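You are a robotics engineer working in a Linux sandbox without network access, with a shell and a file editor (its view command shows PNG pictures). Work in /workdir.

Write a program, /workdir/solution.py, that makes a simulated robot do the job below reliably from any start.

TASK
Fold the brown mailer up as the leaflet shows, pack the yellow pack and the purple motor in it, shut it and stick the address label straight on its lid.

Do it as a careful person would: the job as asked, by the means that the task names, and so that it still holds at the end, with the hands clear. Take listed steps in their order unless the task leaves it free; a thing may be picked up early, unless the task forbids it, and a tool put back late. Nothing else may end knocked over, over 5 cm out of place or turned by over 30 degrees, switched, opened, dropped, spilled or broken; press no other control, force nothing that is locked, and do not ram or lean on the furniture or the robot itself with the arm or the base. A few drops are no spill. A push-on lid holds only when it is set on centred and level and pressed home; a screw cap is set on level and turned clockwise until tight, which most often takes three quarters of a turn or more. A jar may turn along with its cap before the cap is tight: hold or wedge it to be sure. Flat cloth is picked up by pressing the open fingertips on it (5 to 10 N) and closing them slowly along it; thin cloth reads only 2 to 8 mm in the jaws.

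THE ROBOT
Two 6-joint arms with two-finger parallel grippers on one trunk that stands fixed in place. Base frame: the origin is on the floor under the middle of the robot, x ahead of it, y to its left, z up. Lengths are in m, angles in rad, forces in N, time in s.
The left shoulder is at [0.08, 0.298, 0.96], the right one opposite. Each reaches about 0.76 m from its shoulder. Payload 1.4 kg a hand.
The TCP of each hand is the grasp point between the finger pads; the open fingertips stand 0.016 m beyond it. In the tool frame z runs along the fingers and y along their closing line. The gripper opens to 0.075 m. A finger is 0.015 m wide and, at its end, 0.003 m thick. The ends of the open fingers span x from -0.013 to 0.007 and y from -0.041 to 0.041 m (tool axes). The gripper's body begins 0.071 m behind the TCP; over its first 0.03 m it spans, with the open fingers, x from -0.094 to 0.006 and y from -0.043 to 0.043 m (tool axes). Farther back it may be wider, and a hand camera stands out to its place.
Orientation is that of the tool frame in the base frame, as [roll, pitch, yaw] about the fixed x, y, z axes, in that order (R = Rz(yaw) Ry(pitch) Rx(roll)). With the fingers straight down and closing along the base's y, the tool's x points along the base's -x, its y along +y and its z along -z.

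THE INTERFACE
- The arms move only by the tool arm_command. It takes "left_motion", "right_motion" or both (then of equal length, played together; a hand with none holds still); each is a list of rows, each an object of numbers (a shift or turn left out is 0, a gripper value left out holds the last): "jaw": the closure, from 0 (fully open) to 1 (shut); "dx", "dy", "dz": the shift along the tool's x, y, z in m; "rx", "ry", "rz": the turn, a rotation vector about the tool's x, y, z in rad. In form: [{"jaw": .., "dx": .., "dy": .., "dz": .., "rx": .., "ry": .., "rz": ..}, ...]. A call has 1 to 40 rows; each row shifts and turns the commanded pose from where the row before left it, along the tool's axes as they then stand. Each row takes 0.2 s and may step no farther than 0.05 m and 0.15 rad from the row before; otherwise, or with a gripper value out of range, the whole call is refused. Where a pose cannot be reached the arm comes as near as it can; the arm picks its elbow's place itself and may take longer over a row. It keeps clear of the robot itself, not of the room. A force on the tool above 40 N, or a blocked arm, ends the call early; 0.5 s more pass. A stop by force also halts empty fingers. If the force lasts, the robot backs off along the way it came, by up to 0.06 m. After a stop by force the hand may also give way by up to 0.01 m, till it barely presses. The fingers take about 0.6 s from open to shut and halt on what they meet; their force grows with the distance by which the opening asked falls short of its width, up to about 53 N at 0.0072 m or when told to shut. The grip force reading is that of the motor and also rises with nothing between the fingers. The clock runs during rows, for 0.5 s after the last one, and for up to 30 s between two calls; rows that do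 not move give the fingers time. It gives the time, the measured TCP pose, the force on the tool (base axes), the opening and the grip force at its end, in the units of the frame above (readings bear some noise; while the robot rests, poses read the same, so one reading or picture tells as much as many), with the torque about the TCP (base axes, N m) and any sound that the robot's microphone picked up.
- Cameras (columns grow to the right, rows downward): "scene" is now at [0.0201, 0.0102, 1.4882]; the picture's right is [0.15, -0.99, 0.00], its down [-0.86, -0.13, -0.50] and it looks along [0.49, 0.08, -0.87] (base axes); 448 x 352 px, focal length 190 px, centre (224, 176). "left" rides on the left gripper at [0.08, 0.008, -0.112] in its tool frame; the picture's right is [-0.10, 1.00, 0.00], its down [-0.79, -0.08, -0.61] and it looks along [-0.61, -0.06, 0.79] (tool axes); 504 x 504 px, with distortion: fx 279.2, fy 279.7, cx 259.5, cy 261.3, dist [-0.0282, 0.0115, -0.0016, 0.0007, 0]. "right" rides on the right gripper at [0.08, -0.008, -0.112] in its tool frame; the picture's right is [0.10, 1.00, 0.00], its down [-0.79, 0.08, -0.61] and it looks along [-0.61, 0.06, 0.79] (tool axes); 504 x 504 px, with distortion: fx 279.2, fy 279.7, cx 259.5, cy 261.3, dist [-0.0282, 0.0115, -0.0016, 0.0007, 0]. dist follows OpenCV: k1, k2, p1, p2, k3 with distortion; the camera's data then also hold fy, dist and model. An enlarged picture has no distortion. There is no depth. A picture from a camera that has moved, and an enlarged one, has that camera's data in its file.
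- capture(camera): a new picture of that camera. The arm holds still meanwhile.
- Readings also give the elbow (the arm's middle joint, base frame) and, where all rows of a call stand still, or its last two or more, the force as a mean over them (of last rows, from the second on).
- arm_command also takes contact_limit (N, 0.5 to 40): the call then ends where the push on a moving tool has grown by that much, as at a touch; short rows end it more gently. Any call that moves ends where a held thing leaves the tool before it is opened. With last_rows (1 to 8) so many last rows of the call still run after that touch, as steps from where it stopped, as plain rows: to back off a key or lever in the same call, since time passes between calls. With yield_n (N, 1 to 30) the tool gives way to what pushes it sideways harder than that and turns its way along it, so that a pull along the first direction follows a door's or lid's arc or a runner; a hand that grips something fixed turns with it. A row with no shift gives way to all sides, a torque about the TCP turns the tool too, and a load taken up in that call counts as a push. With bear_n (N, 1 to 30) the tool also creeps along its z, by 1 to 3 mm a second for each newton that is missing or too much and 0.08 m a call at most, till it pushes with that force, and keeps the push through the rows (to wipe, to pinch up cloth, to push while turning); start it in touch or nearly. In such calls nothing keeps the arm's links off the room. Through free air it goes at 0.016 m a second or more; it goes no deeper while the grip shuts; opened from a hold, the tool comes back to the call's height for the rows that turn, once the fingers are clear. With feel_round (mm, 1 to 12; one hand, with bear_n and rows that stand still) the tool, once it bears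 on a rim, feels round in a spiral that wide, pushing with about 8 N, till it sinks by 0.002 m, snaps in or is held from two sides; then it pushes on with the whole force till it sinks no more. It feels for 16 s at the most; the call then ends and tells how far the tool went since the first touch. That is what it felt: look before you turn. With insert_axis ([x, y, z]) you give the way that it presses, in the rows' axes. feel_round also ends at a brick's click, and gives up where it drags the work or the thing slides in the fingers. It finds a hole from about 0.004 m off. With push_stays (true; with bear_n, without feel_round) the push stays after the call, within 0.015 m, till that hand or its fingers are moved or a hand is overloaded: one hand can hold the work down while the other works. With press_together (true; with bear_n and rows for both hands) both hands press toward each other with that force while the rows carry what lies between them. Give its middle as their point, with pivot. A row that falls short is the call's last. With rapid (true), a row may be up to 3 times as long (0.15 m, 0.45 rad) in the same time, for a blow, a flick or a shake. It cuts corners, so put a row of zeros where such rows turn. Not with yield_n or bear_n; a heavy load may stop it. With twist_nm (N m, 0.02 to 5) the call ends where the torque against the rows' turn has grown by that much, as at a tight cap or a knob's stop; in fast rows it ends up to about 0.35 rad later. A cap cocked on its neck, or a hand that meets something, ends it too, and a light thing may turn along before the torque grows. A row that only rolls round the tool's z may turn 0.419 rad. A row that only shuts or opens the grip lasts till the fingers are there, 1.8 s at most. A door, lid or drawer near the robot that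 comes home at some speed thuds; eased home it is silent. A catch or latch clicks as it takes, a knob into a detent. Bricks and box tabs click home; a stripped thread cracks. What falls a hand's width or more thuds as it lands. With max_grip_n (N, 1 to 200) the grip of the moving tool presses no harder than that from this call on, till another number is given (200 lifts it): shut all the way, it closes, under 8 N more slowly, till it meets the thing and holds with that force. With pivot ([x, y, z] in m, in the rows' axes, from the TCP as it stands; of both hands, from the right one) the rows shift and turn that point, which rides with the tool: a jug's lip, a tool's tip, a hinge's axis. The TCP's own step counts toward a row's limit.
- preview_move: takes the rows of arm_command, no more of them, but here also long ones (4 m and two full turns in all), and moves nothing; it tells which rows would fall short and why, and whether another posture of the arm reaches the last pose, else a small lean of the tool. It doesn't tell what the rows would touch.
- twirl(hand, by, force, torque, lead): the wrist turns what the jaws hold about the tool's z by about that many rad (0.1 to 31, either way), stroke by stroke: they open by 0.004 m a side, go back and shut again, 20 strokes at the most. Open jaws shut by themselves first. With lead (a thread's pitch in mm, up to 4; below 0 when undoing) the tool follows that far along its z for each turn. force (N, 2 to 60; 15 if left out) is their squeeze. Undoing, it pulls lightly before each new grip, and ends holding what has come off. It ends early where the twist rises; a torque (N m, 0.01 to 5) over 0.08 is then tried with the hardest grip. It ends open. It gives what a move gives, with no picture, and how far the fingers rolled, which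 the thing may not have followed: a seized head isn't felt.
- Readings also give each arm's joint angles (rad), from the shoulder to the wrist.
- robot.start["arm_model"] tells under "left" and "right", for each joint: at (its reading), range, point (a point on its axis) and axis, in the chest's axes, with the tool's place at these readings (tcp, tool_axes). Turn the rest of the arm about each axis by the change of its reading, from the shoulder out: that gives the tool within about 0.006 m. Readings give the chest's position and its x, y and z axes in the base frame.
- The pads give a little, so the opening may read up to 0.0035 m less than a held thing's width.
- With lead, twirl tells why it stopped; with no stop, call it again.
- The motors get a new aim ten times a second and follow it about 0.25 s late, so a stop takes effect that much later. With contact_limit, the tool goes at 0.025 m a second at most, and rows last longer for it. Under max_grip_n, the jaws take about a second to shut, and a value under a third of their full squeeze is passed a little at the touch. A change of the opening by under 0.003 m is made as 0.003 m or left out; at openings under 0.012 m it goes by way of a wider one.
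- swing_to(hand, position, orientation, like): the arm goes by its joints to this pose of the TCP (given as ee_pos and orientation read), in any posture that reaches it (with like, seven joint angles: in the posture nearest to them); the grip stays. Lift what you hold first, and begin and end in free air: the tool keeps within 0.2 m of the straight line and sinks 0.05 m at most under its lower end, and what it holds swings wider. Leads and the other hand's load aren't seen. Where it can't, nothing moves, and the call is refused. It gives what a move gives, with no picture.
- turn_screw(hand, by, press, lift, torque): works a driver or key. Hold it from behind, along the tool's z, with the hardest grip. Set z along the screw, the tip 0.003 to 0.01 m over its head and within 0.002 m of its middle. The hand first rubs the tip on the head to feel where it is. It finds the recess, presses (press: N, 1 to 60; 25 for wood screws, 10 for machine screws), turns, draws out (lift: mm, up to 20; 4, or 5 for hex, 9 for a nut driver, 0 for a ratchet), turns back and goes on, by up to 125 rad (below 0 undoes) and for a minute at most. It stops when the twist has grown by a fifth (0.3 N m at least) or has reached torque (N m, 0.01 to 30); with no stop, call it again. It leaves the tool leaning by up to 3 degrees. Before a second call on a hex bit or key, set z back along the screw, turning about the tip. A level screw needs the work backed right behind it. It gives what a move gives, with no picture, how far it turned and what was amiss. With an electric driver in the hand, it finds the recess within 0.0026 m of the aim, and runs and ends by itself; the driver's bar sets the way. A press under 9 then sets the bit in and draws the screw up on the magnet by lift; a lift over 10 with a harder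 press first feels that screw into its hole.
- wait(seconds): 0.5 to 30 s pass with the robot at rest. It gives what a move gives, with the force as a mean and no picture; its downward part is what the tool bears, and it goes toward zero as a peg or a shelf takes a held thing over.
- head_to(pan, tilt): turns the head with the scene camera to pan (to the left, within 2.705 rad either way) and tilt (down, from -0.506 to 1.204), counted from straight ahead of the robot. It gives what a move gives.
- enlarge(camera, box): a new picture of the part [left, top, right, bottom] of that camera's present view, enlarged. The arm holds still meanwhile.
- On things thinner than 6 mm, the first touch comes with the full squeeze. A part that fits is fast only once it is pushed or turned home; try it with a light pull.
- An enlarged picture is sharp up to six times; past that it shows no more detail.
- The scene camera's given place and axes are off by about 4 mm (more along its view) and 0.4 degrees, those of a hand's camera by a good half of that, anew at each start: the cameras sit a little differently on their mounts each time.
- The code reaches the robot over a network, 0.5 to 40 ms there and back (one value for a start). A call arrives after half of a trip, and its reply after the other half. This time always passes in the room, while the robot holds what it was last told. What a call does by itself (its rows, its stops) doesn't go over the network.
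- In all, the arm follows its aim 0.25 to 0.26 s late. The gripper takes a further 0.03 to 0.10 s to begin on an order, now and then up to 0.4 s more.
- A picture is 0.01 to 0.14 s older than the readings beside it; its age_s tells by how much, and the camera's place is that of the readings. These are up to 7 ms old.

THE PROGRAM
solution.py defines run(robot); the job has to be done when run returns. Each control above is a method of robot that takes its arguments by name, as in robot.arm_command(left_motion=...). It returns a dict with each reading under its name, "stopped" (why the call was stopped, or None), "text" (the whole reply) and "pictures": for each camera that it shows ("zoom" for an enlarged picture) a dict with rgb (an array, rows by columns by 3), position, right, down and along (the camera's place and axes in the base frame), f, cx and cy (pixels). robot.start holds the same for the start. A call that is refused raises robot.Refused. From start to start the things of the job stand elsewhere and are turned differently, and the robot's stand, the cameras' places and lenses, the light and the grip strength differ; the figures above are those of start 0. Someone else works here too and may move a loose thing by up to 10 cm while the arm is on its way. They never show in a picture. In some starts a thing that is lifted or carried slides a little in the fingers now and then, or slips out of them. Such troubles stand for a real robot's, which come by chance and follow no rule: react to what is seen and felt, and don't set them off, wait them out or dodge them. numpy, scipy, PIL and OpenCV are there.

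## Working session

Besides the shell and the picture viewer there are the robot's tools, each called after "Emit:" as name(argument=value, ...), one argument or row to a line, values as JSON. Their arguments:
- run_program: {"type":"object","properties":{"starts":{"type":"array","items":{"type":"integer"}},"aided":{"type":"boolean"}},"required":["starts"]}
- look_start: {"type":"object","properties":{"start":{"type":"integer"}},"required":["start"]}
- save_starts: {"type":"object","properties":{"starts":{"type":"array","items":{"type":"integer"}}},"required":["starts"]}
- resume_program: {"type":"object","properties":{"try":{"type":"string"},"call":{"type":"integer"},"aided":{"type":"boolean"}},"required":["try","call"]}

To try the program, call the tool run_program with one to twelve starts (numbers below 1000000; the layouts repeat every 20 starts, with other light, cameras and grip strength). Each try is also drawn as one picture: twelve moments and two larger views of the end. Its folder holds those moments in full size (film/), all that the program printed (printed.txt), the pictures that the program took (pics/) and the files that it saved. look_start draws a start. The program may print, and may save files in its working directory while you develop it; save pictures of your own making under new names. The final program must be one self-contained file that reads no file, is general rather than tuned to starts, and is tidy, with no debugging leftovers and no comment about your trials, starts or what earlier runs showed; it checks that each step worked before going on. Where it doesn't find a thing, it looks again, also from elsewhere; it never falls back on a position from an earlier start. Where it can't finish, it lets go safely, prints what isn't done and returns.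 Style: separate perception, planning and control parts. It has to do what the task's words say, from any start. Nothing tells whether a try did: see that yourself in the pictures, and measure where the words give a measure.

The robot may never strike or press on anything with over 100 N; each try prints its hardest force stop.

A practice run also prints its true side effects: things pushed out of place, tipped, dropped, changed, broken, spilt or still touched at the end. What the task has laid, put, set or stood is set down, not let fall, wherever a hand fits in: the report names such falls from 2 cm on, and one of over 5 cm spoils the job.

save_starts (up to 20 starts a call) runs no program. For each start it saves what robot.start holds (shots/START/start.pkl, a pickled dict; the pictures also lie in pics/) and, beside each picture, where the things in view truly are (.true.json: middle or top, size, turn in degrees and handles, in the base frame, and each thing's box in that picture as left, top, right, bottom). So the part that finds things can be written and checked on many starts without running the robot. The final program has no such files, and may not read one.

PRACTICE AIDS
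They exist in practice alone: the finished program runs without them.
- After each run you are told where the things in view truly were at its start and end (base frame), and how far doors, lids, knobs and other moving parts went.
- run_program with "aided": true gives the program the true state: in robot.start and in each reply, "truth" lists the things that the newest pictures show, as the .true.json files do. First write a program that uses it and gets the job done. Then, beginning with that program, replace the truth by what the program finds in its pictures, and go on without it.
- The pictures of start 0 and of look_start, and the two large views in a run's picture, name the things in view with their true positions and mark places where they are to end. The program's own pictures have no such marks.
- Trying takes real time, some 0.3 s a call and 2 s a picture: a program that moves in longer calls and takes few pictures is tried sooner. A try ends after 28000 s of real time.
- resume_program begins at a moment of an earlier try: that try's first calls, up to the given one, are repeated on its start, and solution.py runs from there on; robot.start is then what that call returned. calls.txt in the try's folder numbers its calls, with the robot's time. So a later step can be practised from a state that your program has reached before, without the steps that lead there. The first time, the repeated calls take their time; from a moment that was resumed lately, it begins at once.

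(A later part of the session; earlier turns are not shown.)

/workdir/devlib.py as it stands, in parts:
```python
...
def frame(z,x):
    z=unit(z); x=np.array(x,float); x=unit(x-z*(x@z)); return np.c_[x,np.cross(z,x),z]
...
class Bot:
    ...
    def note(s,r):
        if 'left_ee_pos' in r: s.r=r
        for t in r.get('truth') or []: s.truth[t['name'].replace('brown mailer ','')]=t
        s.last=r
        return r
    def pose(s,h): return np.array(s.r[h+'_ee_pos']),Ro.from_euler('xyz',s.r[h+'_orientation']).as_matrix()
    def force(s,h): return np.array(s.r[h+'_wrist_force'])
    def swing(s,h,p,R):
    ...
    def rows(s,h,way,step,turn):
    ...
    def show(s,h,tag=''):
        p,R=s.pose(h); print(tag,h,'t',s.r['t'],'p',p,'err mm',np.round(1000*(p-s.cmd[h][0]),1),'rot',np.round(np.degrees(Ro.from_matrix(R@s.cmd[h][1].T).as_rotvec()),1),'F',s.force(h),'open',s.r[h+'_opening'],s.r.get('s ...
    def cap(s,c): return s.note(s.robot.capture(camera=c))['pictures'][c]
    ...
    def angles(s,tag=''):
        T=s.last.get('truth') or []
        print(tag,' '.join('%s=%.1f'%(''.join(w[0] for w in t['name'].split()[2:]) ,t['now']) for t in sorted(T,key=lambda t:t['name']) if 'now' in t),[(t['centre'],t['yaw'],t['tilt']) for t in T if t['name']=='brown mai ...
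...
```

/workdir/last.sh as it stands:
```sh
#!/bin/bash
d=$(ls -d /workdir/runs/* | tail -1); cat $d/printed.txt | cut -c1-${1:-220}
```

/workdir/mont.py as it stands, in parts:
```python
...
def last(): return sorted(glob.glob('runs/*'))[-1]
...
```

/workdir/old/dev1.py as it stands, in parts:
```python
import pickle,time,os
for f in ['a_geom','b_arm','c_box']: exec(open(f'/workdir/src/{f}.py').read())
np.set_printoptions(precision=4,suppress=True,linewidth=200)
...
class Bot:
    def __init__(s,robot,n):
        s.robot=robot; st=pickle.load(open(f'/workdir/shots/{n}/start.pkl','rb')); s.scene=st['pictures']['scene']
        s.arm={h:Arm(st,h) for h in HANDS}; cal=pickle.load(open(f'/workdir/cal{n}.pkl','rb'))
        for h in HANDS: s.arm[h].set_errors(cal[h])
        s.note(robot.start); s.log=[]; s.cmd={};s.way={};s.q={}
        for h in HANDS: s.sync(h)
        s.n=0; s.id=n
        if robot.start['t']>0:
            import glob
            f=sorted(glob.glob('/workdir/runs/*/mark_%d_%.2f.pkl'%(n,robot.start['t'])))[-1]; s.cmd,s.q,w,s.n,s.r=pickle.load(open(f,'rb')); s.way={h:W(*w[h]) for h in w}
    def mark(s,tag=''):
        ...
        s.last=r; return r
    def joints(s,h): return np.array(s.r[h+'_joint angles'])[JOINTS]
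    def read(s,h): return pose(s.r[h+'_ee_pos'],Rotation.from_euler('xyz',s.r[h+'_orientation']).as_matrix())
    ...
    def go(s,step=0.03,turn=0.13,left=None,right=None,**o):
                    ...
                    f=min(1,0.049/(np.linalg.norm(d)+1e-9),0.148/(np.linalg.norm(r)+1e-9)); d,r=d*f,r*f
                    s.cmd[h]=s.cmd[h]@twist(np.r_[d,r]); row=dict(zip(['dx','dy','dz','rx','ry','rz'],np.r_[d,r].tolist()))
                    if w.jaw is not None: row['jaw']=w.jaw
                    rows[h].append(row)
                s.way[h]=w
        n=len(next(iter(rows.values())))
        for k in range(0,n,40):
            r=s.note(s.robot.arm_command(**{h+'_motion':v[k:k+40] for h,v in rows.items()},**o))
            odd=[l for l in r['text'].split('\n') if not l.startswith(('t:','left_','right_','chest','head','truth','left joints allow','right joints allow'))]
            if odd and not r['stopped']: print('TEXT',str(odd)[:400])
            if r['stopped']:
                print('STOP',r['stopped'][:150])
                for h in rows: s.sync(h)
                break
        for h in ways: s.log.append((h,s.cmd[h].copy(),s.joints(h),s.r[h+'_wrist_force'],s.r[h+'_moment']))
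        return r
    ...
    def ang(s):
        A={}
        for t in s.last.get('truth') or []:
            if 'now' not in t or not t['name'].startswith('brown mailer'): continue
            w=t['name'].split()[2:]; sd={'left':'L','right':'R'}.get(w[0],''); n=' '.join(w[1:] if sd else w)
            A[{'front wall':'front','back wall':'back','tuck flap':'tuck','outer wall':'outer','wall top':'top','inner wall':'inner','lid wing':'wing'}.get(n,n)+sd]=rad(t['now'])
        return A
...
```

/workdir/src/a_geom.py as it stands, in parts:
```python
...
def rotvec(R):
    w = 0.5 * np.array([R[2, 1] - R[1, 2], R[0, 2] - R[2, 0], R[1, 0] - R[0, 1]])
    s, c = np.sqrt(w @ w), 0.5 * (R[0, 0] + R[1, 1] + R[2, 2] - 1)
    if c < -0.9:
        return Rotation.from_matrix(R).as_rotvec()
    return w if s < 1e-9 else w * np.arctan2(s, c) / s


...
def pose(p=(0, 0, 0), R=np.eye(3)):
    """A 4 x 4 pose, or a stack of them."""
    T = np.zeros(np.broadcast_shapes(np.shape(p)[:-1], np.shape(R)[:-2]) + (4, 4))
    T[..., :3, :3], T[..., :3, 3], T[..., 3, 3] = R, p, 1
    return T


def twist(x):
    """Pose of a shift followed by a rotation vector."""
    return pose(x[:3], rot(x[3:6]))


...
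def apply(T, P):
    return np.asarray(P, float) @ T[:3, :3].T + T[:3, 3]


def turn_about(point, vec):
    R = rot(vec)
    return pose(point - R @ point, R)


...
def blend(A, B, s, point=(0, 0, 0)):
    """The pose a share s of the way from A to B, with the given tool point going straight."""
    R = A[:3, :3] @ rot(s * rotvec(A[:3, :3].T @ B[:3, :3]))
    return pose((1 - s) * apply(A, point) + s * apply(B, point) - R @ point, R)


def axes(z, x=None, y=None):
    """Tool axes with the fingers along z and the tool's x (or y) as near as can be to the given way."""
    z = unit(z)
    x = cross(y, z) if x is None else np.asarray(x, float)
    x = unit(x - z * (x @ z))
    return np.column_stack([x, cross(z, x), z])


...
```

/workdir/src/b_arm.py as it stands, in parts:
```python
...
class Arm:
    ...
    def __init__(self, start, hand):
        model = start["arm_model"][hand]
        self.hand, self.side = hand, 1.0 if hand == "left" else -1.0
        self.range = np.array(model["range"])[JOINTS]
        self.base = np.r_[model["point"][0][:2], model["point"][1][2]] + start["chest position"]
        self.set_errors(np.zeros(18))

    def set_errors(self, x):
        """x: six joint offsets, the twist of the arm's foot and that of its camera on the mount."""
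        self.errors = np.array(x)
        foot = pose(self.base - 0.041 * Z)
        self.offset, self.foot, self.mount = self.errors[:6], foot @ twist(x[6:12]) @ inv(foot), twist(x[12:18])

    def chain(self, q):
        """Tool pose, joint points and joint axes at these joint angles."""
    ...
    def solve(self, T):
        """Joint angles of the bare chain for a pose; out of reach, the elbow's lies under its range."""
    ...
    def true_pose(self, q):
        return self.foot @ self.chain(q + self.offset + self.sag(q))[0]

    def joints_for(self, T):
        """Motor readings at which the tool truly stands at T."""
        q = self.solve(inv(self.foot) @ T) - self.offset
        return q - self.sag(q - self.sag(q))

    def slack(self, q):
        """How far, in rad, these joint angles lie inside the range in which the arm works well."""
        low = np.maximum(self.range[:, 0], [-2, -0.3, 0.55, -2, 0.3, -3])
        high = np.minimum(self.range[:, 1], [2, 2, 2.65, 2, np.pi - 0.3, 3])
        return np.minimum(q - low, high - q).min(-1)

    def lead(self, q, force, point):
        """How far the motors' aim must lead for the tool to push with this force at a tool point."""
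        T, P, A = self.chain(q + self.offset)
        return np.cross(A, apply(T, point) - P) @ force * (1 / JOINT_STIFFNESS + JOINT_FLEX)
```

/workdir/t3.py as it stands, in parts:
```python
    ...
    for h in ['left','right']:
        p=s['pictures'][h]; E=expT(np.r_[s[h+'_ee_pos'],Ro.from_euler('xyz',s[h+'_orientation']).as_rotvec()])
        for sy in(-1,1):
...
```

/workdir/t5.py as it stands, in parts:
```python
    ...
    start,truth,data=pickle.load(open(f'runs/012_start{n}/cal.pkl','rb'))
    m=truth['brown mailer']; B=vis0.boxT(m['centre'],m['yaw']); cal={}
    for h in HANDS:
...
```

```bash
cd /workdir && cat > src/c_box.py <<'E'


# ======================================================================================
# The mailer: its panels, in the frame of its base (x to the right, y to the lid, z up)
# ======================================================================================
CARD = 0.003
HINGES = {"base": None, "front": ("base", (0, -0.0515, 0), -X), "back": ("base", (0, 0.0515, 0), X),
          "lid": ("back", (0, 0.1165, 0), X), "tuck": ("lid", (0, 0.216, 0), X)}


def both_halves(half):
    return np.array(half + [(-u, v) for u, v in half[::-1]])


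OUTLINES = {"base": both_halves([(0.083, -0.0515), (0.083, 0.0515)]),
            "front": both_halves([(0.080, -0.1165), (0.080, -0.0515)]),
            "back": both_halves([(0.080, 0.0515), (0.080, 0.1165)]),
            "lid": both_halves([(0.0724, 0.1165), (0.0724, 0.216)]),
            "tuck": both_halves([(0.068, 0.216), (0.067, 0.255), (0.062, 0.269), (0.050, 0.275)])}
EAR = np.array([(0.080, 0.0545), (0.1272, 0.0545), (0.1272, 0.099), (0.103, 0.1135), (0.080, 0.1135)])
for side, tag in ((-1, "L"), (1, "R")):
    for name, parent, crease, outline in (
            ("front ear", "front", 0.080, EAR * (1, -1)), ("back ear", "back", 0.080, EAR),
            ("outer", "base", 0.083, [(0.083, -0.053), (0.148, -0.053), (0.148, 0.053), (0.083, 0.053)]),
            ("top", "outer" + tag, 0.148, [(0.148, -0.049), (0.155, -0.049), (0.155, 0.049), (0.148, 0.049)]),
            ("inner", "top" + tag, 0.155, [(0.155, -0.049), (0.2182, -0.0455), (0.2182, 0.0455), (0.155, 0.049)]),
            ("wing", "lid", 0.0724, [(0.0724, 0.118), (0.095, 0.124), (0.115, 0.140), (0.128, 0.162), (0.128, 0.19),
                                     (0.0724, 0.209)])):
        HINGES[name + tag] = (parent, (side * crease, 0, 0), -side * Y)
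        OUTLINES[name + tag] = np.array(outline) * (side, 1)


def panel_pose(name, angles):
    """Carries points of the flat blank to where they lie on this panel at these fold angles."""
    if name == "base":
        return np.eye(4)
    parent, point, axis = HINGES[name]
    return panel_pose(parent, angles) @ turn_about(np.array(point), axis * angles.get(name, 0.0))


def inside_outline(outline, P, margin=0.0):
    edge = np.roll(outline, -1, 0) - outline
    normal = np.c_[edge[:, 1], -edge[:, 0]] / np.linalg.norm(edge, axis=1)[:, None]
    normal *= np.sign(dot(normal, outline - outline.mean(0)))[:, None]
    return (P[..., :2] @ normal.T - dot(normal, outline)).max(-1) < margin


def spread_over(outline, gap=0.009):
    """Points along the rim of a panel and over its face."""
    rim = [np.linspace(a, b, int(np.linalg.norm(b - a) / gap) + 1, endpoint=False)
           for a, b in zip(outline, np.roll(outline, -1, 0))]
    grid = np.stack(np.meshgrid(*[np.arange(a, b, 1.6 * gap) for a, b in zip(outline.min(0), outline.max(0))]), -1)
    P = np.vstack(rim + [grid[inside_outline(outline, grid, -0.006)]])
    return np.c_[P, np.zeros(len(P))]


PANEL_POINTS = {name: spread_over(outline) for name, outline in OUTLINES.items()}


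def card_points(angles, without=()):
    return np.vstack([apply(panel_pose(name, angles), P) for name, P in PANEL_POINTS.items() if name not in without])
E
cat > src/d_clear.py <<'E'


# ======================================================================================
# Clearance of a hand and its wrist
# ======================================================================================
TIP = np.array([-0.003, 0, 0.016])
FINGER_LENGTH, FINGER_SPREAD, FINGER_WEDGE = 0.087, 0.93, 0.30


def to_segment(P, a, b):
    d = b - a
    t = np.clip(dot(P - a, d) / dot(d, d), 0, 1)
    off = P - a - t[..., None] * d
    return np.sqrt(dot(off, off))


def hand_clearance(P, opening):
    """Room between points (in the tool frame) and the hand; the fingertips are allowed to touch."""
    x, y, s = P[..., 0], np.abs(P[..., 1]), TIP[2] - P[..., 2]
    across = y - opening / 2
    finger = np.maximum.reduce([-s, s - FINGER_LENGTH, x - 0.007, (-0.013 - FINGER_SPREAD * s - x) * 0.73,
                                (across - 0.003 - FINGER_WEDGE * s) * 0.96, -across - (opening < 0.002)])
    finger = finger + np.clip(0.012 - 0.3 * s, 0, 0.012) * (1 + np.maximum(finger, 0) / 0.004)
    body = np.maximum.reduce([np.abs(x + 0.044) - 0.05, y - 0.045, np.abs(s - 0.102) - 0.015])
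    housing = np.maximum(np.hypot(x + 0.044, y) - 0.032, np.abs(s - 0.16) - 0.05)
    camera = np.sqrt((x - 0.082) ** 2 + y * y + (s - 0.132) ** 2) - 0.026
    stalk = np.maximum(np.hypot(y, s - 0.136) - 0.012, np.abs(x - 0.03) - 0.05)
    return np.minimum.reduce([finger, body, housing, camera, stalk])


def hand_points(opening):
    """Points on the surface of a hand, in the tool frame."""
    P = [(0.007 - k * (0.02 + FINGER_SPREAD * s), sign * (opening / 2 + 0.003 + FINGER_WEDGE * s), TIP[2] - s)
         for s in (0, 0.02, 0.04, 0.06, 0.08) for k in (0, 0.5, 1) for sign in (-1, 1)]
    P += [(x, y, z) for x in np.linspace(-0.094, 0.006, 5) for y in (-0.045, 0, 0.045) for z in (-0.071, -0.101)]
    P += [(0.032 * np.cos(a) - 0.044, 0.032 * np.sin(a), z) for a in np.arange(6) * 1.047 for z in (-0.13, -0.17)]
    P += [(0.082 + 0.017 * a, 0.02 * b, -0.116 + 0.017 * c) for a in (-1, 1) for b in (-1, 1) for c in (-1, 1)]
    return np.array(P + [(0.02, 0, -0.12), (0.05, 0, -0.12)])


def wrist_balls(arm, q):
    """Middles of balls of WRIST_RADIUS that cover the wrist and the forearm's end."""
    _, P, A = arm.chain(q)
    elbow, knuckle, wrist, motor = P[..., 2, :], P[..., 3, :], P[..., 4, :], arm.side * A[..., 4, :]
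    return np.stack([wrist, wrist + 0.055 * motor, (wrist + knuckle) / 2 + 0.04 * motor, knuckle,
                     0.75 * knuckle + 0.25 * elbow, 0.5 * (knuckle + elbow)], -2)


WRIST_RADIUS = 0.04
E
cat > dev.py <<'E'
import pickle,time,os,glob
for f in ['a_geom','b_arm','c_box','d_clear']: exec(open(f'/workdir/src/{f}.py').read())
np.set_printoptions(precision=4,suppress=True,linewidth=200)
deg=np.degrees
class W:
    def __init__(s,T,jaw=None,F=None,pt=TIP): s.T,s.jaw,s.F,s.pt=T,jaw,np.zeros(3) if F is None else np.array(F,float),np.array(pt,float)
def at(p,R,pt=TIP,jaw=None,F=None): return W(pose(np.array(p)-R@pt,R),jaw,F,pt)
def low_tip(R,opening=0.075,inner=True):
    sg=-np.sign(R[2,1]); return np.array([-0.003,sg*(opening/2+(0 if inner else 0.003)),0.016])
def aim(az,tilt,roll):
    """box frame: fingers point to azimuth az (0=+u, 90=+v), tilted; roll = azimuth of the tool x before tilting"""
    az,tilt,roll=rad(az),rad(tilt),rad(roll)
    return rot(tilt*np.array([np.sin(az),-np.cos(az),0]))@axes(-Z,[np.cos(roll),np.sin(roll),0])
class Bot:
    def __init__(s,robot,n):
        s.robot=robot; st=pickle.load(open(f'/workdir/shots/{n}/start.pkl','rb')); s.scene=st['pictures']['scene']
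        s.arm={h:Arm(st,h) for h in HANDS}; cal=pickle.load(open(f'/workdir/cal{n}.pkl','rb'))
        for h in HANDS: s.arm[h].set_errors(cal[h])
        s.note(robot.start); s.cmd={};s.way={}
        for h in HANDS: s.sync(h)
        s.n=0; s.id=n; s.keep={}
        if robot.start['t']>0:
            f=sorted(glob.glob('/workdir/runs/*/mark_%d_%.2f.pkl'%(n,robot.start['t'])))[-1]; s.cmd,s.keep,w,s.n,s.r=pickle.load(open(f,'rb')); s.way={h:W(*w[h]) for h in w}
    def mark(s,tag=''):
        print('MARK',tag,s.n); pickle.dump((s.cmd,s.keep,{h:(w.T,w.jaw,w.F,w.pt) for h,w in s.way.items()},s.n,{k:v for k,v in s.r.items() if k!='pictures'}),open('mark_%d_%.2f.pkl'%(s.id,s.last['t']),'wb'))
    def note(s,r):
        s.n=getattr(s,'n',0)+1
        if 'left_ee_pos' in r: s.r=r
        s.last=r; return r
    def joints(s,h): return np.array(s.r[h+'_joint angles'])[JOINTS]
    def read(s,h): return pose(s.r[h+'_ee_pos'],Rotation.from_euler('xyz',s.r[h+'_orientation']).as_matrix())
    def true(s,h): return s.arm[h].true_pose(s.joints(h))
    def sync(s,h): s.cmd[h]=s.read(h); s.way[h]=W(s.true(h))
    def go(s,step=0.03,turn=0.13,left=None,right=None,**o):
        ways={h:w for h,w in (('left',left),('right',right)) if w}; rows={h:[] for h in ways}
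        for k in range(max(map(len,ways.values()))):
            seg={h:w[k] for h,w in ways.items() if k<len(w)}; n=1
            for h,w in seg.items():
                a=s.way[h]; n=max(n,np.linalg.norm(apply(a.T,w.pt)-apply(w.T,w.pt))/step,np.linalg.norm(a.T[:3,3]-w.T[:3,3])/0.035,np.linalg.norm(rotvec(a.T[:3,:3].T@w.T[:3,:3]))/turn,np.linalg.norm(a.F-w.F)/2)
            n=int(np.ceil(n-1e-6))
            for h in ways:
                if h not in seg: rows[h]+=[{}]*n; continue
                a,w,A=s.way[h],seg[h],s.arm[h]
                for i in range(1,n+1):
                    q=A.joints_for(blend(a.T,w.T,i/n,w.pt))
                    qc=q+A.lead(q,a.F,a.pt)*(1-i/n)+A.lead(q,w.F,w.pt)*i/n
                    if A.slack(qc)<-0.01: raise RuntimeError(('MISS',h,k,i,n,qc.round(2)))
                    T=A.chain(qc)[0]; D=inv(s.cmd[h])@T; d,r=D[:3,3],rotvec(D[:3,:3])
                    f=min(1,0.049/(np.linalg.norm(d)+1e-9),0.148/(np.linalg.norm(r)+1e-9)); d,r=d*f,r*f
                    s.cmd[h]=s.cmd[h]@twist(np.r_[d,r]); row=dict(zip(['dx','dy','dz','rx','ry','rz'],np.r_[d,r].tolist()))
                    if w.jaw is not None: row['jaw']=w.jaw
                    rows[h].append(row)
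                s.way[h]=w
        n=len(next(iter(rows.values())))
        for k in range(0,n,40):
            r=s.note(s.robot.arm_command(**{h+'_motion':v[k:k+40] for h,v in rows.items()},**o))
            odd=[l for l in r['text'].split('\n') if not l.startswith(('t:','left_','right_','chest','head','truth','left joints allow','right joints allow'))]
            if odd and not r['stopped']: print('TEXT',str(odd)[:400])
            if r['stopped']:
                print('STOP',r['stopped'][:150])
                for h in rows: s.sync(h)
                break
        return r
    def jaw(s,h,j,n=1,**o): return s.note(s.robot.arm_command(**{h+'_motion':[{'jaw':j}]*n},**o))
    def show(s,h,tag=''):
        T=s.true(h); w=s.way[h]; R=s.keep.get('B',np.eye(4))[:3,:3]
        print(tag,h[0],'err',np.round(1000*(apply(T,w.pt)-apply(w.T,w.pt))@R,1),'rot',np.round(np.degrees(rotvec(T[:3,:3]@w.T[:3,:3].T))@R,0),'F',np.round(s.r[h+'_wrist_force']@R,0),'open',s.r[h+'_opening'])
    def cap(s,c): return s.note(s.robot.capture(camera=c))['pictures'][c]
    def zoom(s,P,half=0.2,draw=False):
        p=s.scene; d=np.array(P)-p['position']; z=d@p['along']
        u,v=p['cx']+p['f']*d@p['right']/z,p['cy']+p['f']*d@p['down']/z; w=p['f']*half/z
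        p=s.note(s.robot.enlarge(camera='scene',box=[int(u-w),int(v-w*.785),int(u+w),int(v+w*.785)]))['pictures']['zoom']
        pickle.dump((p,{h:s.joints(h) for h in HANDS},{h:s.r[h+'_opening'] for h in HANDS},s.last.get('truth')),open('z_%03d.pkl'%s.n,'wb'))
        return p
    def wait(s,t): s.note(s.robot.wait(seconds=t))
    def st(s,tag='',only=None):
        A=s.ang(); t=[t for t in s.last.get('truth') or [] if t['name']=='brown mailer']
        print(tag,' '.join('%s=%.0f'%(k.replace('front ear','fe').replace('back ear','be'),deg(A[k])) for k in sorted(A) if (any(o in k for o in only.split()) if only else abs(A[k])>0.02)),*[(t['centre'],t['yaw'],t['tilt']) for t in t])
    def box(s):
        t=[t for t in s.last['truth'] if t['name']=='brown mailer'][0]
        s.keep['B']=pose([t['centre'][0],t['centre'][1],0.7505],rot(Z*rad(t['yaw']))); return s.keep['B']
    def ang(s):
        A={}
        for t in s.last.get('truth') or []:
            if 'now' not in t or not t['name'].startswith('brown mailer'): continue
            w=t['name'].split()[2:]; sd={'left':'L','right':'R'}.get(w[0],''); n=' '.join(w[1:] if sd else w)
            A[{'front wall':'front','back wall':'back','tuck flap':'tuck','outer wall':'outer','wall top':'top','inner wall':'inner','lid wing':'wing'}.get(n,n)+sd]=rad(t['now'])
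        return A
    # box-frame waypoint
    def w(s,p,R,pt=TIP,jaw=None,F=None):
        B=s.keep['B']; return at(apply(B,p),B[:3,:3]@R,pt,jaw,None if F is None else B[:3,:3]@np.array(F,float))
E
cat > off.py <<'E'
exec(open('/workdir/dev.py').read())
ST=pickle.load(open('/workdir/shots/3/start.pkl','rb')); ARM={h:Arm(ST,h) for h in HANDS}
def BOX(x=0.415,y=-0.01,yaw=-90): return pose([x,y,0.7505],rot(Z*rad(yaw)))
def grid(az=range(0,360,15),tilt=range(0,70,10),roll=range(0,360,15)):
    K=[(a,t,r) for t in tilt for a in (az if t else [0]) for r in roll]; return np.array(K),np.array([aim(*k) for k in K])
def evalu(h,B,p,R,ang,opening=0,pt=TIP,extra=None,without=()):
    """R stack in box frame. returns T, slack, clearance"""
    T=pose(np.asarray(p)-(R@np.asarray(pt)[...,None])[...,0],R); q=ARM[h].solve(B@T); sl=ARM[h].slack(q); cl=np.full(len(R),-1.); ok=np.where(sl>-0.05)[0]
    C=card_points({k:rad(v) for k,v in ang.items()},without); C=C[C[:,2]>0.004]
    if extra is not None: C=np.vstack([C,extra])
    HP=hand_points(opening); 
    for k in range(0,len(ok),100):
        i=ok[k:k+100]; t=T[i]
        fl=((t[:,2,:3]@HP.T)+t[:,2,3:]-0.0015+np.clip(0.015-0.3*(0.016-HP[:,2]),0,1)*3).min(1)
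        wb=apply(inv(B),wrist_balls(ARM[h],q[i])); c=np.minimum(fl,wb[...,2].min(1)-WRIST_RADIUS)
        if len(C):
            c=np.minimum(c,hand_clearance((C[None]-t[:,None,:3,3])@t[:,:3,:3],opening).min(1))
            c=np.minimum(c,np.sqrt(((wb[:,:,None]-C[None,None,::3])**2).sum(-1).min((1,2)))-WRIST_RADIUS)
        cl[i]=c
    return T,sl,cl
def other(h,B,p,R,opening=0,pt=TIP):
    T=pose(np.asarray(p)-R@pt,R); q=ARM[h].solve(B@T); wb=apply(inv(B),wrist_balls(ARM[h],q))
    D=np.vstack([np.eye(3),-np.eye(3),np.array([[a,b,c] for a in(-1,1) for b in (-1,1) for c in (-1,1)])/3**.5])
    return np.vstack([apply(T,hand_points(opening)),(wb[:,None]+D*WRIST_RADIUS).reshape(-1,3)])
def top(K,sl,cl,n=6,cap=0.02):
    sc=np.minimum(np.minimum(sl*0.06,cl),cap)+0.02*np.minimum(sl*0.06,0.04)+0.02*np.minimum(cl,0.04); i=np.argsort(-sc)[:n]
    return '; '.join('%s s%.2f c%.0f'%(tuple(K[j].tolist()),sl[j],1000*cl[j]) for j in i)
def arc(name,ang,flat,a,off=0):
    A={k:rad(v) for k,v in dict(ang,**{name:a}).items()}; T=panel_pose(name,A); return apply(T,[flat[0],flat[1],off])
E
cat > o1.py <<'E'
exec(open('/workdir/off.py').read())
B=BOX(); t=time.time()
K,R=grid()
print('hold right'); 
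for lift in [(90,35,180),(75,35,180),(60,35,170),(90,25,180)]:
  for ua in (-0.06,-0.03):
    RA=aim(*lift); O=np.vstack([other('left',B,arc('front',{},(ua,-0.1165),a),RA,0.02,low_tip(RA,0.02)) for a in (0,25,50)])
    print(lift,ua,'slack',evalu('left',B,arc('front',{},(ua,-0.1165),0),RA[None],{},0.02,low_tip(RA,0.02))[1:])
    T,sl,cl=evalu('right',B,(0.03,-0.025,0.002),R,{'front':50},extra=O); print('   ',top(K,sl,cl,4))
print(time.time()-t)
for a in (30,60,90,120,150,175):
    T,sl,cl=evalu('left',B,arc('front',{},(-0.04,-0.105),a,-0.006),R,{'front':a}); print(a,(cl[sl>0.1]>0.005).sum(),top(K,sl,cl,5))
E
python3 o1.py
```

```text
hold right
(90, 35, 180) -0.06 slack (array([0.4266]), array([0.0317]))
    (210, 20, 300) s0.69 c42; (210, 20, 345) s0.73 c41; (210, 20, 330) s0.71 c41; (210, 20, 315) s0.69 c41
(90, 35, 180) -0.03 slack (array([0.5629]), array([0.0317]))
    (210, 20, 330) s0.71 c40; (210, 20, 315) s0.69 c38; (195, 20, 330) s0.87 c37; (210, 30, 300) s0.67 c37
(75, 35, 180) -0.06 slack (array([0.2712]), array([0.0305]))
    (180, 20, 285) s0.97 c41; (195, 20, 285) s0.85 c42; (210, 20, 300) s0.69 c42; (210, 20, 315) s0.69 c41
(75, 35, 180) -0.03 slack (array([0.3967]), array([0.0305]))
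    (210, 20, 315) s0.69 c41; (210, 20, 330) s0.71 c41; (195, 20, 315) s0.86 c40; (195, 20, 330) s0.87 c39
(60, 35, 170) -0.06 slack (array([0.1536]), array([0.0302]))
    (210, 10, 285) s0.68 c44; (210, 10, 300) s0.68 c45; (210, 10, 315) s0.68 c40; (210, 10, 330) s0.69 c40
(60, 35, 170) -0.03 slack (array([0.27]), array([0.0302]))
    (195, 20, 285) s0.85 c40; (195, 20, 300) s0.85 c41; (195, 20, 315) s0.86 c40; (210, 20, 300) s0.69 c42
(90, 25, 180) -0.06 slack (array([0.518]), array([0.0374]))
    (210, 20, 315) s0.69 c41; (210, 20, 330) s0.71 c41; (210, 20, 300) s0.69 c39; (210, 20, 345) s0.73 c39
(90, 25, 180) -0.03 slack (array([0.6516]), array([0.0374]))
    (210, 30, 300) s0.67 c37; (210, 30, 315) s0.68 c36; (210, 30, 345) s0.72 c35; (210, 30, 330) s0.69 c35
1.4752764701843262
30 726 (300, 20, 300) s0.64 c15; (300, 30, 300) s0.51 c14; (315, 40, 270) s0.59 c13; (300, 10, 180) s0.70 c13; (300, 20, 165) s0.63 c13
60 345 (90, 50, 180) s0.45 c22; (105, 50, 180) s0.41 c20; (90, 60, 180) s0.32 c29; (90, 60, 165) s0.31 c24; (90, 50, 165) s0.43 c17
90 758 (90, 40, 180) s0.58 c36; (90, 30, 180) s0.70 c29; (105, 40, 180) s0.60 c32; (90, 50, 180) s0.48 c38; (105, 30, 180) s0.77 c26
120 1241 (90, 30, 180) s0.77 c39; (90, 20, 180) s0.92 c38; (90, 40, 180) s0.64 c39; (105, 30, 165) s0.78 c37; (105, 30, 180) s0.78 c37
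150 1312 (90, 10, 180) s0.79 c39; (105, 10, 180) s0.72 c38; (90, 20, 195) s0.99 c38; (90, 20, 180) s0.98 c38; (90, 20, 165) s0.93 c38
175 1233 (15, 20, 255) s1.02 c39; (15, 20, 240) s1.02 c39; (15, 30, 255) s0.88 c39; (0, 30, 240) s0.81 c38; (0, 30, 255) s0.80 c38
```

```bash
cd /workdir && python3 - <<'E'
s=open('off.py').read()
s=s.replace("        cl[i]=c\n","""        for nm,ol in OUTLINES.items():
            if nm in without: continue
            Q=inv(panel_pose(nm,{k:rad(v) for k,v in ang.items()}))@t; E=np.array([[(0.007-kk*(0.02+0.93*s),sg*(opening/2+0.003+0.3*s),0.016-s) for kk in (0,1) for sg in (-1,1)] for s in (0.004,0.087)])
            a,b=[(Q[:,None,:3,:3]@e[:,:,None])[...,0]+Q[:,None,:3,3] for e in E]; f=a[...,2]/(a[...,2]-b[...,2]+1e-12)
            hit=((f>0)&(f<1)&inside_outline(ol,a+f[...,None]*(b-a))).any(1); c=np.where(hit,np.minimum(c,-0.005),c)
        cl[i]=c\n""")
open('off.py','w').write(s)
E
cat > solution.py <<'E'
exec(open('/workdir/dev.py').read())
def run(robot):
    b=Bot(robot,3); B=b.box(); c=B[:3,3]; w=b.w
    RH=aim(195,25,300); H=np.array([0.04,0.0,0.0015]); RA=aim(90,35,180); pt=low_tip(RA,0.02); u=-0.04
    RH=aim(195,25,300)
    b.go(right=[w(H+[0,0,0.08],RH,jaw=1),w(H+[0,0,0.004],RH)],left=[w((u,-0.125,0.06),RA,pt,jaw=1-0.02/0.075),w((u,-0.125,0.004),RA,pt)])
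    b.zoom(c,0.3)
    b.go(right=[w(H,RH,F=[0,0,-12])],left=[w((u,-0.125,0.0005),RA,pt,F=[0,0,-1])])
    b.go(left=[w((u,-0.1165,0.0005),RA,pt,F=[0,0,-1])]); 
    b.go(left=[w((u,-0.1165,0.0005),RA,pt,F=[0,9,-1])],right=[w(H,RH,F=[0,-3,-12])]); b.show('left'); b.show('right'); b.st()
    def arc(a,F=9,r=0.065,t=3.2): a=rad(a); return w((u,-0.0515-r*np.cos(a),r*np.sin(a)),RA,pt,F=[0,F*np.cos(a)-t*np.sin(a)*-1,-F*np.sin(a)+t*np.cos(a)])
    for a in (5,10,20,30,40,50):
        b.go(left=[arc(a,t=min(3.2,0.3*a))],step=0.006); b.show('left',a); b.st('    ')
    b.go(left=[arc(45,0,t=0),arc(45,0,r=0.085,t=0)],right=[w(H,RH,F=[0,0,-12])]); b.st('released')
    def sw(a,r=0.055,t=0): 
        R=aim(90,np.interp(a,[40,100,150],[55,40,15]),180); a=rad(a); return w((u,-0.0515-r*np.cos(a)-0.004*np.sin(a),r*np.sin(a)-0.004*np.cos(a)),R,F=[0,t*np.sin(a),t*np.cos(a)],jaw=1)
    b.go(left=[sw(15,0.09),sw(8,0.075),sw(10)]); b.show('left'); b.st('under'); b.mark()
    for top in (60,100,130,140):
        b.go(left=[sw(a,t=2.5) for a in range({60:20,100:70,130:110,140:140}[top],top+1,10)],step=0.015); b.show('left',top); b.show('right'); b.st('    ')
    b.zoom(c,0.25); b.mark()
    b.go(right=[w(H,RH),w(H+[0.03,0.03,0.04],RH),w(H+[0.08,0.0,0.1],RH)]); b.st('B off'); b.show('left')
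    for a,t in ((150,3),(160,3),(170,3),(172,6),(172,10)):
        b.go(left=[sw(a,t=t)],step=0.015); b.show('left',a); b.st('    ')
    b.wait(10)
    b.go(left=[sw(a,t=2) for a in (170,150,130)]+[sw(a) for a in (110,90,70)],step=0.02); b.st('rest'); b.zoom(c,0.25); b.mark()
E
```

```text
(no output)
```

Emit:
run_program(
  starts=[3],
  aided=true,
)

```text
start 3: the program crashed; ended at 21 s after 18 calls; force stops 0; side effects: motor mailer is still touched; picture: runs/023_start3/film.png
truly, at the start (base frame, m): brown mailer middle [0.415, -0.01, 0.75], turned -90.0 degrees; yellow pack middle [0.58, 0.354, 0.762], turned -41.0 degrees; brown mailer inside top [0.419, -0.01, 0.752], turned -90.0 degrees; purple motor middle [0.569, 0.187, 0.767], turned 68.0 degrees; address label middle [0.418, -0.325, 0.824], turned -90.0 degrees; brown mailer left inner wall middle [0.415, 0.177, 0.75], turned to -0.0 degrees (shut 90.0, open 0.0); brown mailer left wall top middle [0.415, 0.142, 0.75], turned to -0.0 degrees (shut 90.0, open 0.0); brown mailer right front ear middle [0.332, -0.113, 0.75], turned to -0.0 degrees (shut 90.0, open 0.0); brown mailer left front ear middle [0.332, 0.093, 0.75], turned to -0.0 degrees (shut 90.0, open 0.0); brown mailer left outer wall middle [0.415, 0.106, 0.75], turned to -0.0 degrees (shut 90.0, open 0.0); brown mailer right wall top middle [0.415, -0.162, 0.75], turned to -0.0 degrees (shut 90.0, open 0.0); brown mailer right outer wall middle [0.415, -0.126, 0.75], turned to 0.0 degrees (shut 90.0, open 0.0); brown mailer right inner wall middle [0.415, -0.197, 0.75], turned to -0.0 degrees (shut 90.0, open 0.0); brown mailer front wall middle [0.331, -0.01, 0.75], turned to 0.0 degrees (shut 90.0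, open 0.0); brown mailer left back ear middle [0.498, 0.093, 0.75], turned to 0.0 degrees (shut 90.0, open 0.0); brown mailer right back ear middle [0.498, -0.113, 0.75], turned to 0.0 degrees (shut 90.0, open 0.0)
truly, at the end (base frame, m): brown mailer middle [0.415, -0.01, 0.75], turned -90.0 degrees; yellow pack middle [0.58, 0.354, 0.762], turned -41.0 degrees; brown mailer inside top [0.419, -0.01, 0.752], turned -90.0 degrees; purple motor middle [0.569, 0.187, 0.767], turned 68.0 degrees; brown mailer right outer wall middle [0.415, -0.126, 0.75], turned to 0.0 degrees (shut 90.0, open 0.0); parcel board middle [0.49, -0.01, 0.744], turned -90.0 degrees; brown mailer right front ear middle [0.332, -0.112, 0.75], turned to 0.0 degrees (shut 90.0, open 0.0); brown mailer front wall middle [0.332, -0.01, 0.75], turned to 0.0 degrees (shut 90.0, open 0.0); brown mailer right back ear middle [0.497, -0.113, 0.75], turned to 0.0 degrees (shut 90.0, open 0.0); brown mailer right wall top middle [0.415, -0.162, 0.75], turned to -0.0 degrees (shut 90.0, open 0.0); brown mailer back wall middle [0.5, -0.011, 0.75], turned to -0.0 degrees (shut 90.0, open 0.0); brown mailer left outer wall middle [0.416, 0.106, 0.75], turned to 0.0 degrees (shut 90.0, open 0.0); brown mailer left front ear middle [0.333, 0.093, 0.75], turned to 0.0 degrees (shut 90.0, open 0.0); brown mailer left wall top middle [0.416, 0.142, 0.75], turned to -0.0 degrees (shut 90.0, open 0.0); brown mailer right inner wall middle [0.415, -0.197, 0.75], turned to -0.0 degrees (shut 90.0, open 0.0); brown mailer left back ear middle [0.498, 0.092, 0.75], turned to 0.0 degrees (shut 90.0, open 0.0)
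truly, parts that move: brown mailer left inner wall turns from 90 (shut) to 0 (open) degrees: -0 at the start, -0 to -0 on the way, -0 at the end; brown mailer left wall top turns from 90 (shut) to 0 (open) degrees: -0 at the start, -0 to -0 on the way, -0 at the end; brown mailer right front ear turns from 90 (shut) to 0 (open) degrees: -0 at the start, -0 to -0 on the way, 0 at the end; brown mailer left front ear turns from 90 (shut) to 0 (open) degrees: -0 at the start, -0 to -0 on the way, 0 at the end; brown mailer left outer wall turns from 90 (shut) to 0 (open) degrees: -0 at the start, -0 to -0 on the way, 0 at the end; brown mailer right wall top turns from 90 (shut) to 0 (open) degrees: -0 at the start, -0 to -0 on the way, -0 at the end; brown mailer right outer wall turns from 90 (shut) to 0 (open) degrees: 0 at the start, 0 to 0 on the way, 0 at the end; brown mailer right inner wall turns from 90 (shut) to 0 (open) degrees: -0 at the start, -0 to -0 on the way, -0 at the end
 l err [ 3.6 28.8 16.9] rot [ 7. -1.  2.] F [-1. -0.  1.] open 0.0203
 r err [ 3.4 -3.9 -2.6] rot [-1. -1.  0.] F [ 1.  4. 13.] open 0.0
  ([0.415, -0.01, 0.75], -90.0, 0)
5 l err [ 8.5 35.2 23.9] rot [ 9. -2.  2.] F [ 3.  1. -2.] open 0.0203
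      ([0.415, -0.01, 0.75], -90.0, 0)
10 l err [ 8.1 38.8 26.9] rot [10. -2.  3.] F [ 2.  0. -1.] open 0.0203
      ([0.415, -0.01, 0.75], -90.0, 0)
20 l err [ 6.3 36.7 22.6] rot [10. -2.  3.] F [1. 0. 0.] open 0.0203
      ([0.415, -0.01, 0.75], -90.0, 0)
30 l err [ 5.6 33.4 17.4] rot [ 8. -2.  2.] F [ 1. -0. -1.] open 0.0203
      ([0.415, -0.01, 0.75], -90.0, 0)
40 l err [ 2.7 27.5  9.7] rot [ 6. -1.  2.] F [ 1. -1. -0.] open 0.0203
      ([0.415, -0.01, 0.75], -90.0, 0)
50 l err [ 1.5 22.2  2.6] rot [ 5. -1.  2.] F [ 0. -0. -1.] open 0.0203
      ([0.415, -0.01, 0.75], -90.0, 0)
released  ([0.415, -0.01, 0.75], -90.0, 0)
TEXT ["left hand out of reach, approached as far as the arm can: row 3 (row 3: the arm would meet the robot's body; short by 0.022 m and 0.105 rad)"]
 l err [ -1.9 -18.9  30.8] rot [-8. -0.  0.] F [0. 1. 1.] open 0.0
under  ([0.415, -0.01, 0.75], -90.0, 0)
MARK  13
60 l err [-0.4 -7.2 34.4] rot [-5. -1.  1.] F [-1. -1. -0.] open 0.0
 r err [ 3.9 -1.3 -2.6] rot [-0. -1. -0.] F [-0. -0. 12.] open 0.0
      ([0.415, -0.01, 0.75], -90.0, 0)
100 l err [ 0.6 -5.8 26.7] rot [-6. -1.  0.] F [-1. -1.  0.] open 0.0
 r err [ 3.9 -1.3 -2.6] rot [-0. -1. -0.] F [ 0. -0. 13.] open 0.0
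      ([0.415, -0.01, 0.75], -90.0, 0)
130 l err [ 0.2 -8.8 18.1] rot [-6. -1.  0.] F [-2. -2. -0.] open 0.0
 r err [ 4.2 -1.2 -2.7] rot [-0. -1. -0.] F [-1. -0. 12.] open 0.0
      ([0.415, -0.01, 0.75], -90.0, 0)
140 l err [ -0.8 -12.   15.6] rot [-6. -1.  0.] F [-1. -2.  0.] open 0.0
 r err [ 4.2 -1.2 -2.7] rot [-0. -1. -0.] F [ 1.  1. 12.] open 0.0
      ([0.415, -0.01, 0.75], -90.0, 0)
MARK  18
Traceback (most recent call last):
  File "solution.py", line 20, in run
    b.zoom(c,0.25); b.mark()
                    ~~~~~~^^
  File "<string>", line 25, in mark
KeyError: 't'
```

```bash
cd /workdir && ./last.sh | head -20
```

```text
 l err [ 3.6 28.8 16.9] rot [ 7. -1.  2.] F [-1. -0.  1.] open 0.0203
 r err [ 3.4 -3.9 -2.6] rot [-1. -1.  0.] F [ 1.  4. 13.] open 0.0
  ([0.415, -0.01, 0.75], -90.0, 0)
5 l err [ 8.5 35.2 23.9] rot [ 9. -2.  2.] F [ 3.  1. -2.] open 0.0203
      ([0.415, -0.01, 0.75], -90.0, 0)
10 l err [ 8.1 38.8 26.9] rot [10. -2.  3.] F [ 2.  0. -1.] open 0.0203
      ([0.415, -0.01, 0.75], -90.0, 0)
20 l err [ 6.3 36.7 22.6] rot [10. -2.  3.] F [1. 0. 0.] open 0.0203
      ([0.415, -0.01, 0.75], -90.0, 0)
30 l err [ 5.6 33.4 17.4] rot [ 8. -2.  2.] F [ 1. -0. -1.] open 0.0203
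      ([0.415, -0.01, 0.75], -90.0, 0)
40 l err [ 2.7 27.5  9.7] rot [ 6. -1.  2.] F [ 1. -1. -0.] open 0.0203
      ([0.415, -0.01, 0.75], -90.0, 0)
50 l err [ 1.5 22.2  2.6] rot [ 5. -1.  2.] F [ 0. -0. -1.] open 0.0203
      ([0.415, -0.01, 0.75], -90.0, 0)
released  ([0.415, -0.01, 0.75], -90.0, 0)
TEXT ["left hand out of reach, approached as far as the arm can: row 3 (row 3: the arm would meet the robot's body; short by 0.022 m and 0.105 rad)"]
 l err [ -1.9 -18.9  30.8] rot [-8. -0.  0.] F [0. 1. 1.] open 0.0
under  ([0.415, -0.01, 0.75], -90.0, 0)
MARK  13
```

```bash
cd /workdir && sed -i "s/s.last\['t'\]/s.r['t']/" dev.py && cat > solution.py <<'E'
exec(open('/workdir/dev.py').read())
def run(robot):
    b=Bot(robot,3); rng=np.random.default_rng(0); out=[]; A=b.arm['left']
    b.go(right=[at([0.3,-0.45,0.93],DOWN)],left=[at([0.36,0.15,0.85],DOWN)])
    while len(out)<260:
        R=rot(Z*rad(-90))@aim(rng.uniform(0,180),rng.uniform(10,65),rng.uniform(120,330)); p=rng.uniform([0.2,-0.1,0.75],[0.42,0.4,0.85])
        T=at(p,R).T; q=A.solve(T)
        if A.slack(q)<-0.35 or (q<A.range[:,0]+0.05).any() or (q>A.range[:,1]-0.05).any(): continue
        if A.chain(q)[1][4,0]>0.24: continue
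        D=inv(b.cmd['left'])@T
        r=robot.preview_move(left_motion=[dict(zip(['dx','dy','dz','rx','ry','rz'],np.r_[D[:3,3],rotvec(D[:3,:3])].tolist()))])
        if len(out)<4: print(r['text'][:300], list(r))
        out.append((q,r['text']))
    pickle.dump(out,open('probe.pkl','wb'))
E
```

```text
(no output)
```

Emit:
run_program(
  starts=[3],
  aided=true,
)

```text
start 3: the program ran to its end; ended at 6 s after 261 calls; force stops 0; side effects: none; picture: runs/024_start3/film.png
truly, at the start (base frame, m): brown mailer middle [0.415, -0.01, 0.75], turned -90.0 degrees; yellow pack middle [0.58, 0.354, 0.762], turned -41.0 degrees; brown mailer inside top [0.419, -0.01, 0.752], turned -90.0 degrees; purple motor middle [0.569, 0.187, 0.767], turned 68.0 degrees; address label middle [0.418, -0.325, 0.824], turned -90.0 degrees; brown mailer left inner wall middle [0.415, 0.177, 0.75], turned to -0.0 degrees (shut 90.0, open 0.0); brown mailer left wall top middle [0.415, 0.142, 0.75], turned to -0.0 degrees (shut 90.0, open 0.0); brown mailer right front ear middle [0.332, -0.113, 0.75], turned to -0.0 degrees (shut 90.0, open 0.0); brown mailer left front ear middle [0.332, 0.093, 0.75], turned to -0.0 degrees (shut 90.0, open 0.0); brown mailer left outer wall middle [0.415, 0.106, 0.75], turned to -0.0 degrees (shut 90.0, open 0.0); brown mailer right wall top middle [0.415, -0.162, 0.75], turned to -0.0 degrees (shut 90.0, open 0.0); brown mailer right outer wall middle [0.415, -0.126, 0.75], turned to 0.0 degrees (shut 90.0, open 0.0); brown mailer right inner wall middle [0.415, -0.197, 0.75], turned to -0.0 degrees (shut 90.0, open 0.0); brown mailer front wall middle [0.331, -0.01, 0.75], turned to 0.0 degrees (shut 90.0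, open 0.0); brown mailer left back ear middle [0.498, 0.093, 0.75], turned to 0.0 degrees (shut 90.0, open 0.0); brown mailer right back ear middle [0.498, -0.113, 0.75], turned to 0.0 degrees (shut 90.0, open 0.0)
truly, at the end (base frame, m): brown mailer middle [0.415, -0.01, 0.75], turned -90.0 degrees; yellow pack middle [0.58, 0.354, 0.762], turned -41.0 degrees; brown mailer inside top [0.419, -0.01, 0.752], turned -90.0 degrees; purple motor middle [0.569, 0.187, 0.767], turned 68.0 degrees; address label middle [0.418, -0.325, 0.824], turned -90.0 degrees; brown mailer left wall top middle [0.415, 0.142, 0.75], turned to -0.0 degrees (shut 90.0, open 0.0); brown mailer left front ear middle [0.332, 0.093, 0.75], turned to -0.0 degrees (shut 90.0, open 0.0); brown mailer left inner wall middle [0.415, 0.177, 0.75], turned to -0.0 degrees (shut 90.0, open 0.0); brown mailer left outer wall middle [0.415, 0.106, 0.75], turned to -0.0 degrees (shut 90.0, open 0.0); brown mailer left back ear middle [0.498, 0.093, 0.75], turned to 0.0 degrees (shut 90.0, open 0.0); brown mailer front wall middle [0.331, -0.01, 0.75], turned to 0.0 degrees (shut 90.0, open 0.0); parcel board middle [0.49, -0.01, 0.744], turned -90.0 degrees; brown mailer back wall middle [0.499, -0.01, 0.75], turned to -0.0 degrees (shut 90.0, open 0.0); brown mailer left lid wing middle [0.581, 0.086, 0.75], turned to 0.0 degrees (shut 90.0, open 0.0); label feeder middle [0.461, -0.325, 0.786], turned -90.0 degrees; brown mailer right front ear middle [0.332, -0.113, 0.75], turned to -0.0 degrees (shut 90.0, open 0.0)
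truly, parts that move: brown mailer left inner wall turns from 90 (shut) to 0 (open) degrees: -0 at the start, -0 to -0 on the way, -0 at the end; brown mailer left wall top turns from 90 (shut) to 0 (open) degrees: -0 at the start, -0 to -0 on the way, -0 at the end; brown mailer right front ear turns from 90 (shut) to 0 (open) degrees: -0 at the start, -0 to -0 on the way, -0 at the end; brown mailer left front ear turns from 90 (shut) to 0 (open) degrees: -0 at the start, -0 to -0 on the way, -0 at the end; brown mailer left outer wall turns from 90 (shut) to 0 (open) degrees: -0 at the start, -0 to -0 on the way, -0 at the end; brown mailer right wall top turns from 90 (shut) to 0 (open) degrees: -0 at the start, -0 to -0 on the way, -0 at the end; brown mailer right outer wall turns from 90 (shut) to 0 (open) degrees: 0 at the start, 0 to 0 on the way, 0 at the end; brown mailer right inner wall turns from 90 (shut) to 0 (open) degrees: -0 at the start, -0 to -0 on the way, -0 at the end
every row is in reach ['stopped', 'text', 'every row is in reach', 'truth', 'pictures']
every row is in reach ['stopped', 'text', 'every row is in reach', 'truth', 'pictures']
left hand would fall short: row 1 (row 1: the arm would meet the robot's body; short by 0.079 m and 0.314 rad; no clear posture reaches the last pose from here; it does with the tool turned by [-0.471, 0.105, -0.192] rad about the base axes) ['stopped', 'text', 'left hand would fall short', 'truth', 'pictures']
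left hand would fall short: row 1 (row 1: the arm would meet the robot's body; short by 0.006 m and 0.105 rad; no clear posture reaches the last pose from here; it does with the tool turned by [0.14, 0.192, 0.105] rad about the base axes) ['stopped', 'text', 'left hand would fall short', 'truth', 'pictures']
```

```bash
cd /workdir && cat > o2.py <<'E'
exec(open('/workdir/off.py').read())
import re,collections
O=pickle.load(open('runs/024_start3/probe.pkl','rb')); A=ARM['left']
print(collections.Counter(re.sub(r'; short.*','',t) for q,t in O))
q=np.array([o[0] for o in O]); bad=np.array(['body' in o[1] for o in O]); ok=np.array(['every' in o[1] for o in O])
T,P,_=A.chain(q)
im=np.full((420,1260,3),255,'u1')
for k,(nm,pt) in enumerate((('W',P[:,4]),('knuckle',P[:,3]),('housing',(T@[-0.044,0,-0.11,1])[:,:3]))):
    for p,b_,o in zip(pt,bad,ok): cv2.circle(im,(int(k*420+p[0]*1200),int((1.1-p[2])*1200)),3,(0,0,255) if b_ else (0,160,0) if o else (255,0,0),-1)
    for x in (0.1,0.2,0.3): cv2.line(im,(int(k*420+x*1200),0),(int(k*420+x*1200),420),(200,200,200))
    for z in (0.8,0.9,1.0): cv2.line(im,(0,int((1.1-z)*1200)),(1260,int((1.1-z)*1200)),(200,200,200))
cv2.imwrite('v/a.png',im)
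HP=hand_points(0); allp=np.array([apply(t,HP) for t in T]); wb=wrist_balls(A,q); best=[]
for x0 in np.arange(0.1,0.2,0.005):
  for z0 in np.arange(0.84,0.93,0.005):
    f=lambda p: np.hypot(np.maximum(p[...,0]-x0,0),np.maximum(p[...,2]-z0,0))+np.minimum(np.maximum(p[...,0]-x0,p[...,2]-z0),0)
    d=np.minimum(f(allp).min(1),f(wb).min(1)-WRIST_RADIUS); th=d[bad].max(); best.append(((d[ok]<th).sum(),round(x0,3),round(z0,3),round(th,4)))
print(sorted(best)[:8],ok.sum(),bad.sum())
E
python3 o2.py
```

```text
Counter({"left hand would fall short: row 1 (row 1: the arm would meet the robot's body": 162, 'every row is in reach': 98})
[(np.int64(47), np.float64(0.1), np.float64(0.85), np.float64(0.0728)), (np.int64(47), np.float64(0.1), np.float64(0.855), np.float64(0.0706)), (np.int64(47), np.float64(0.1), np.float64(0.86), np.float64(0.0696)), (np.int64(47), np.float64(0.105), np.float64(0.855), np.float64(0.0668)), (np.int64(47), np.float64(0.105), np.float64(0.86), np.float64(0.0647)), (np.int64(47), np.float64(0.11), np.float64(0.86), np.float64(0.061)), (np.int64(47), np.float64(0.11), np.float64(0.865), np.float64(0.059)), (np.int64(48), np.float64(0.1), np.float64(0.845), np.float64(0.0777))] 98 162
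```

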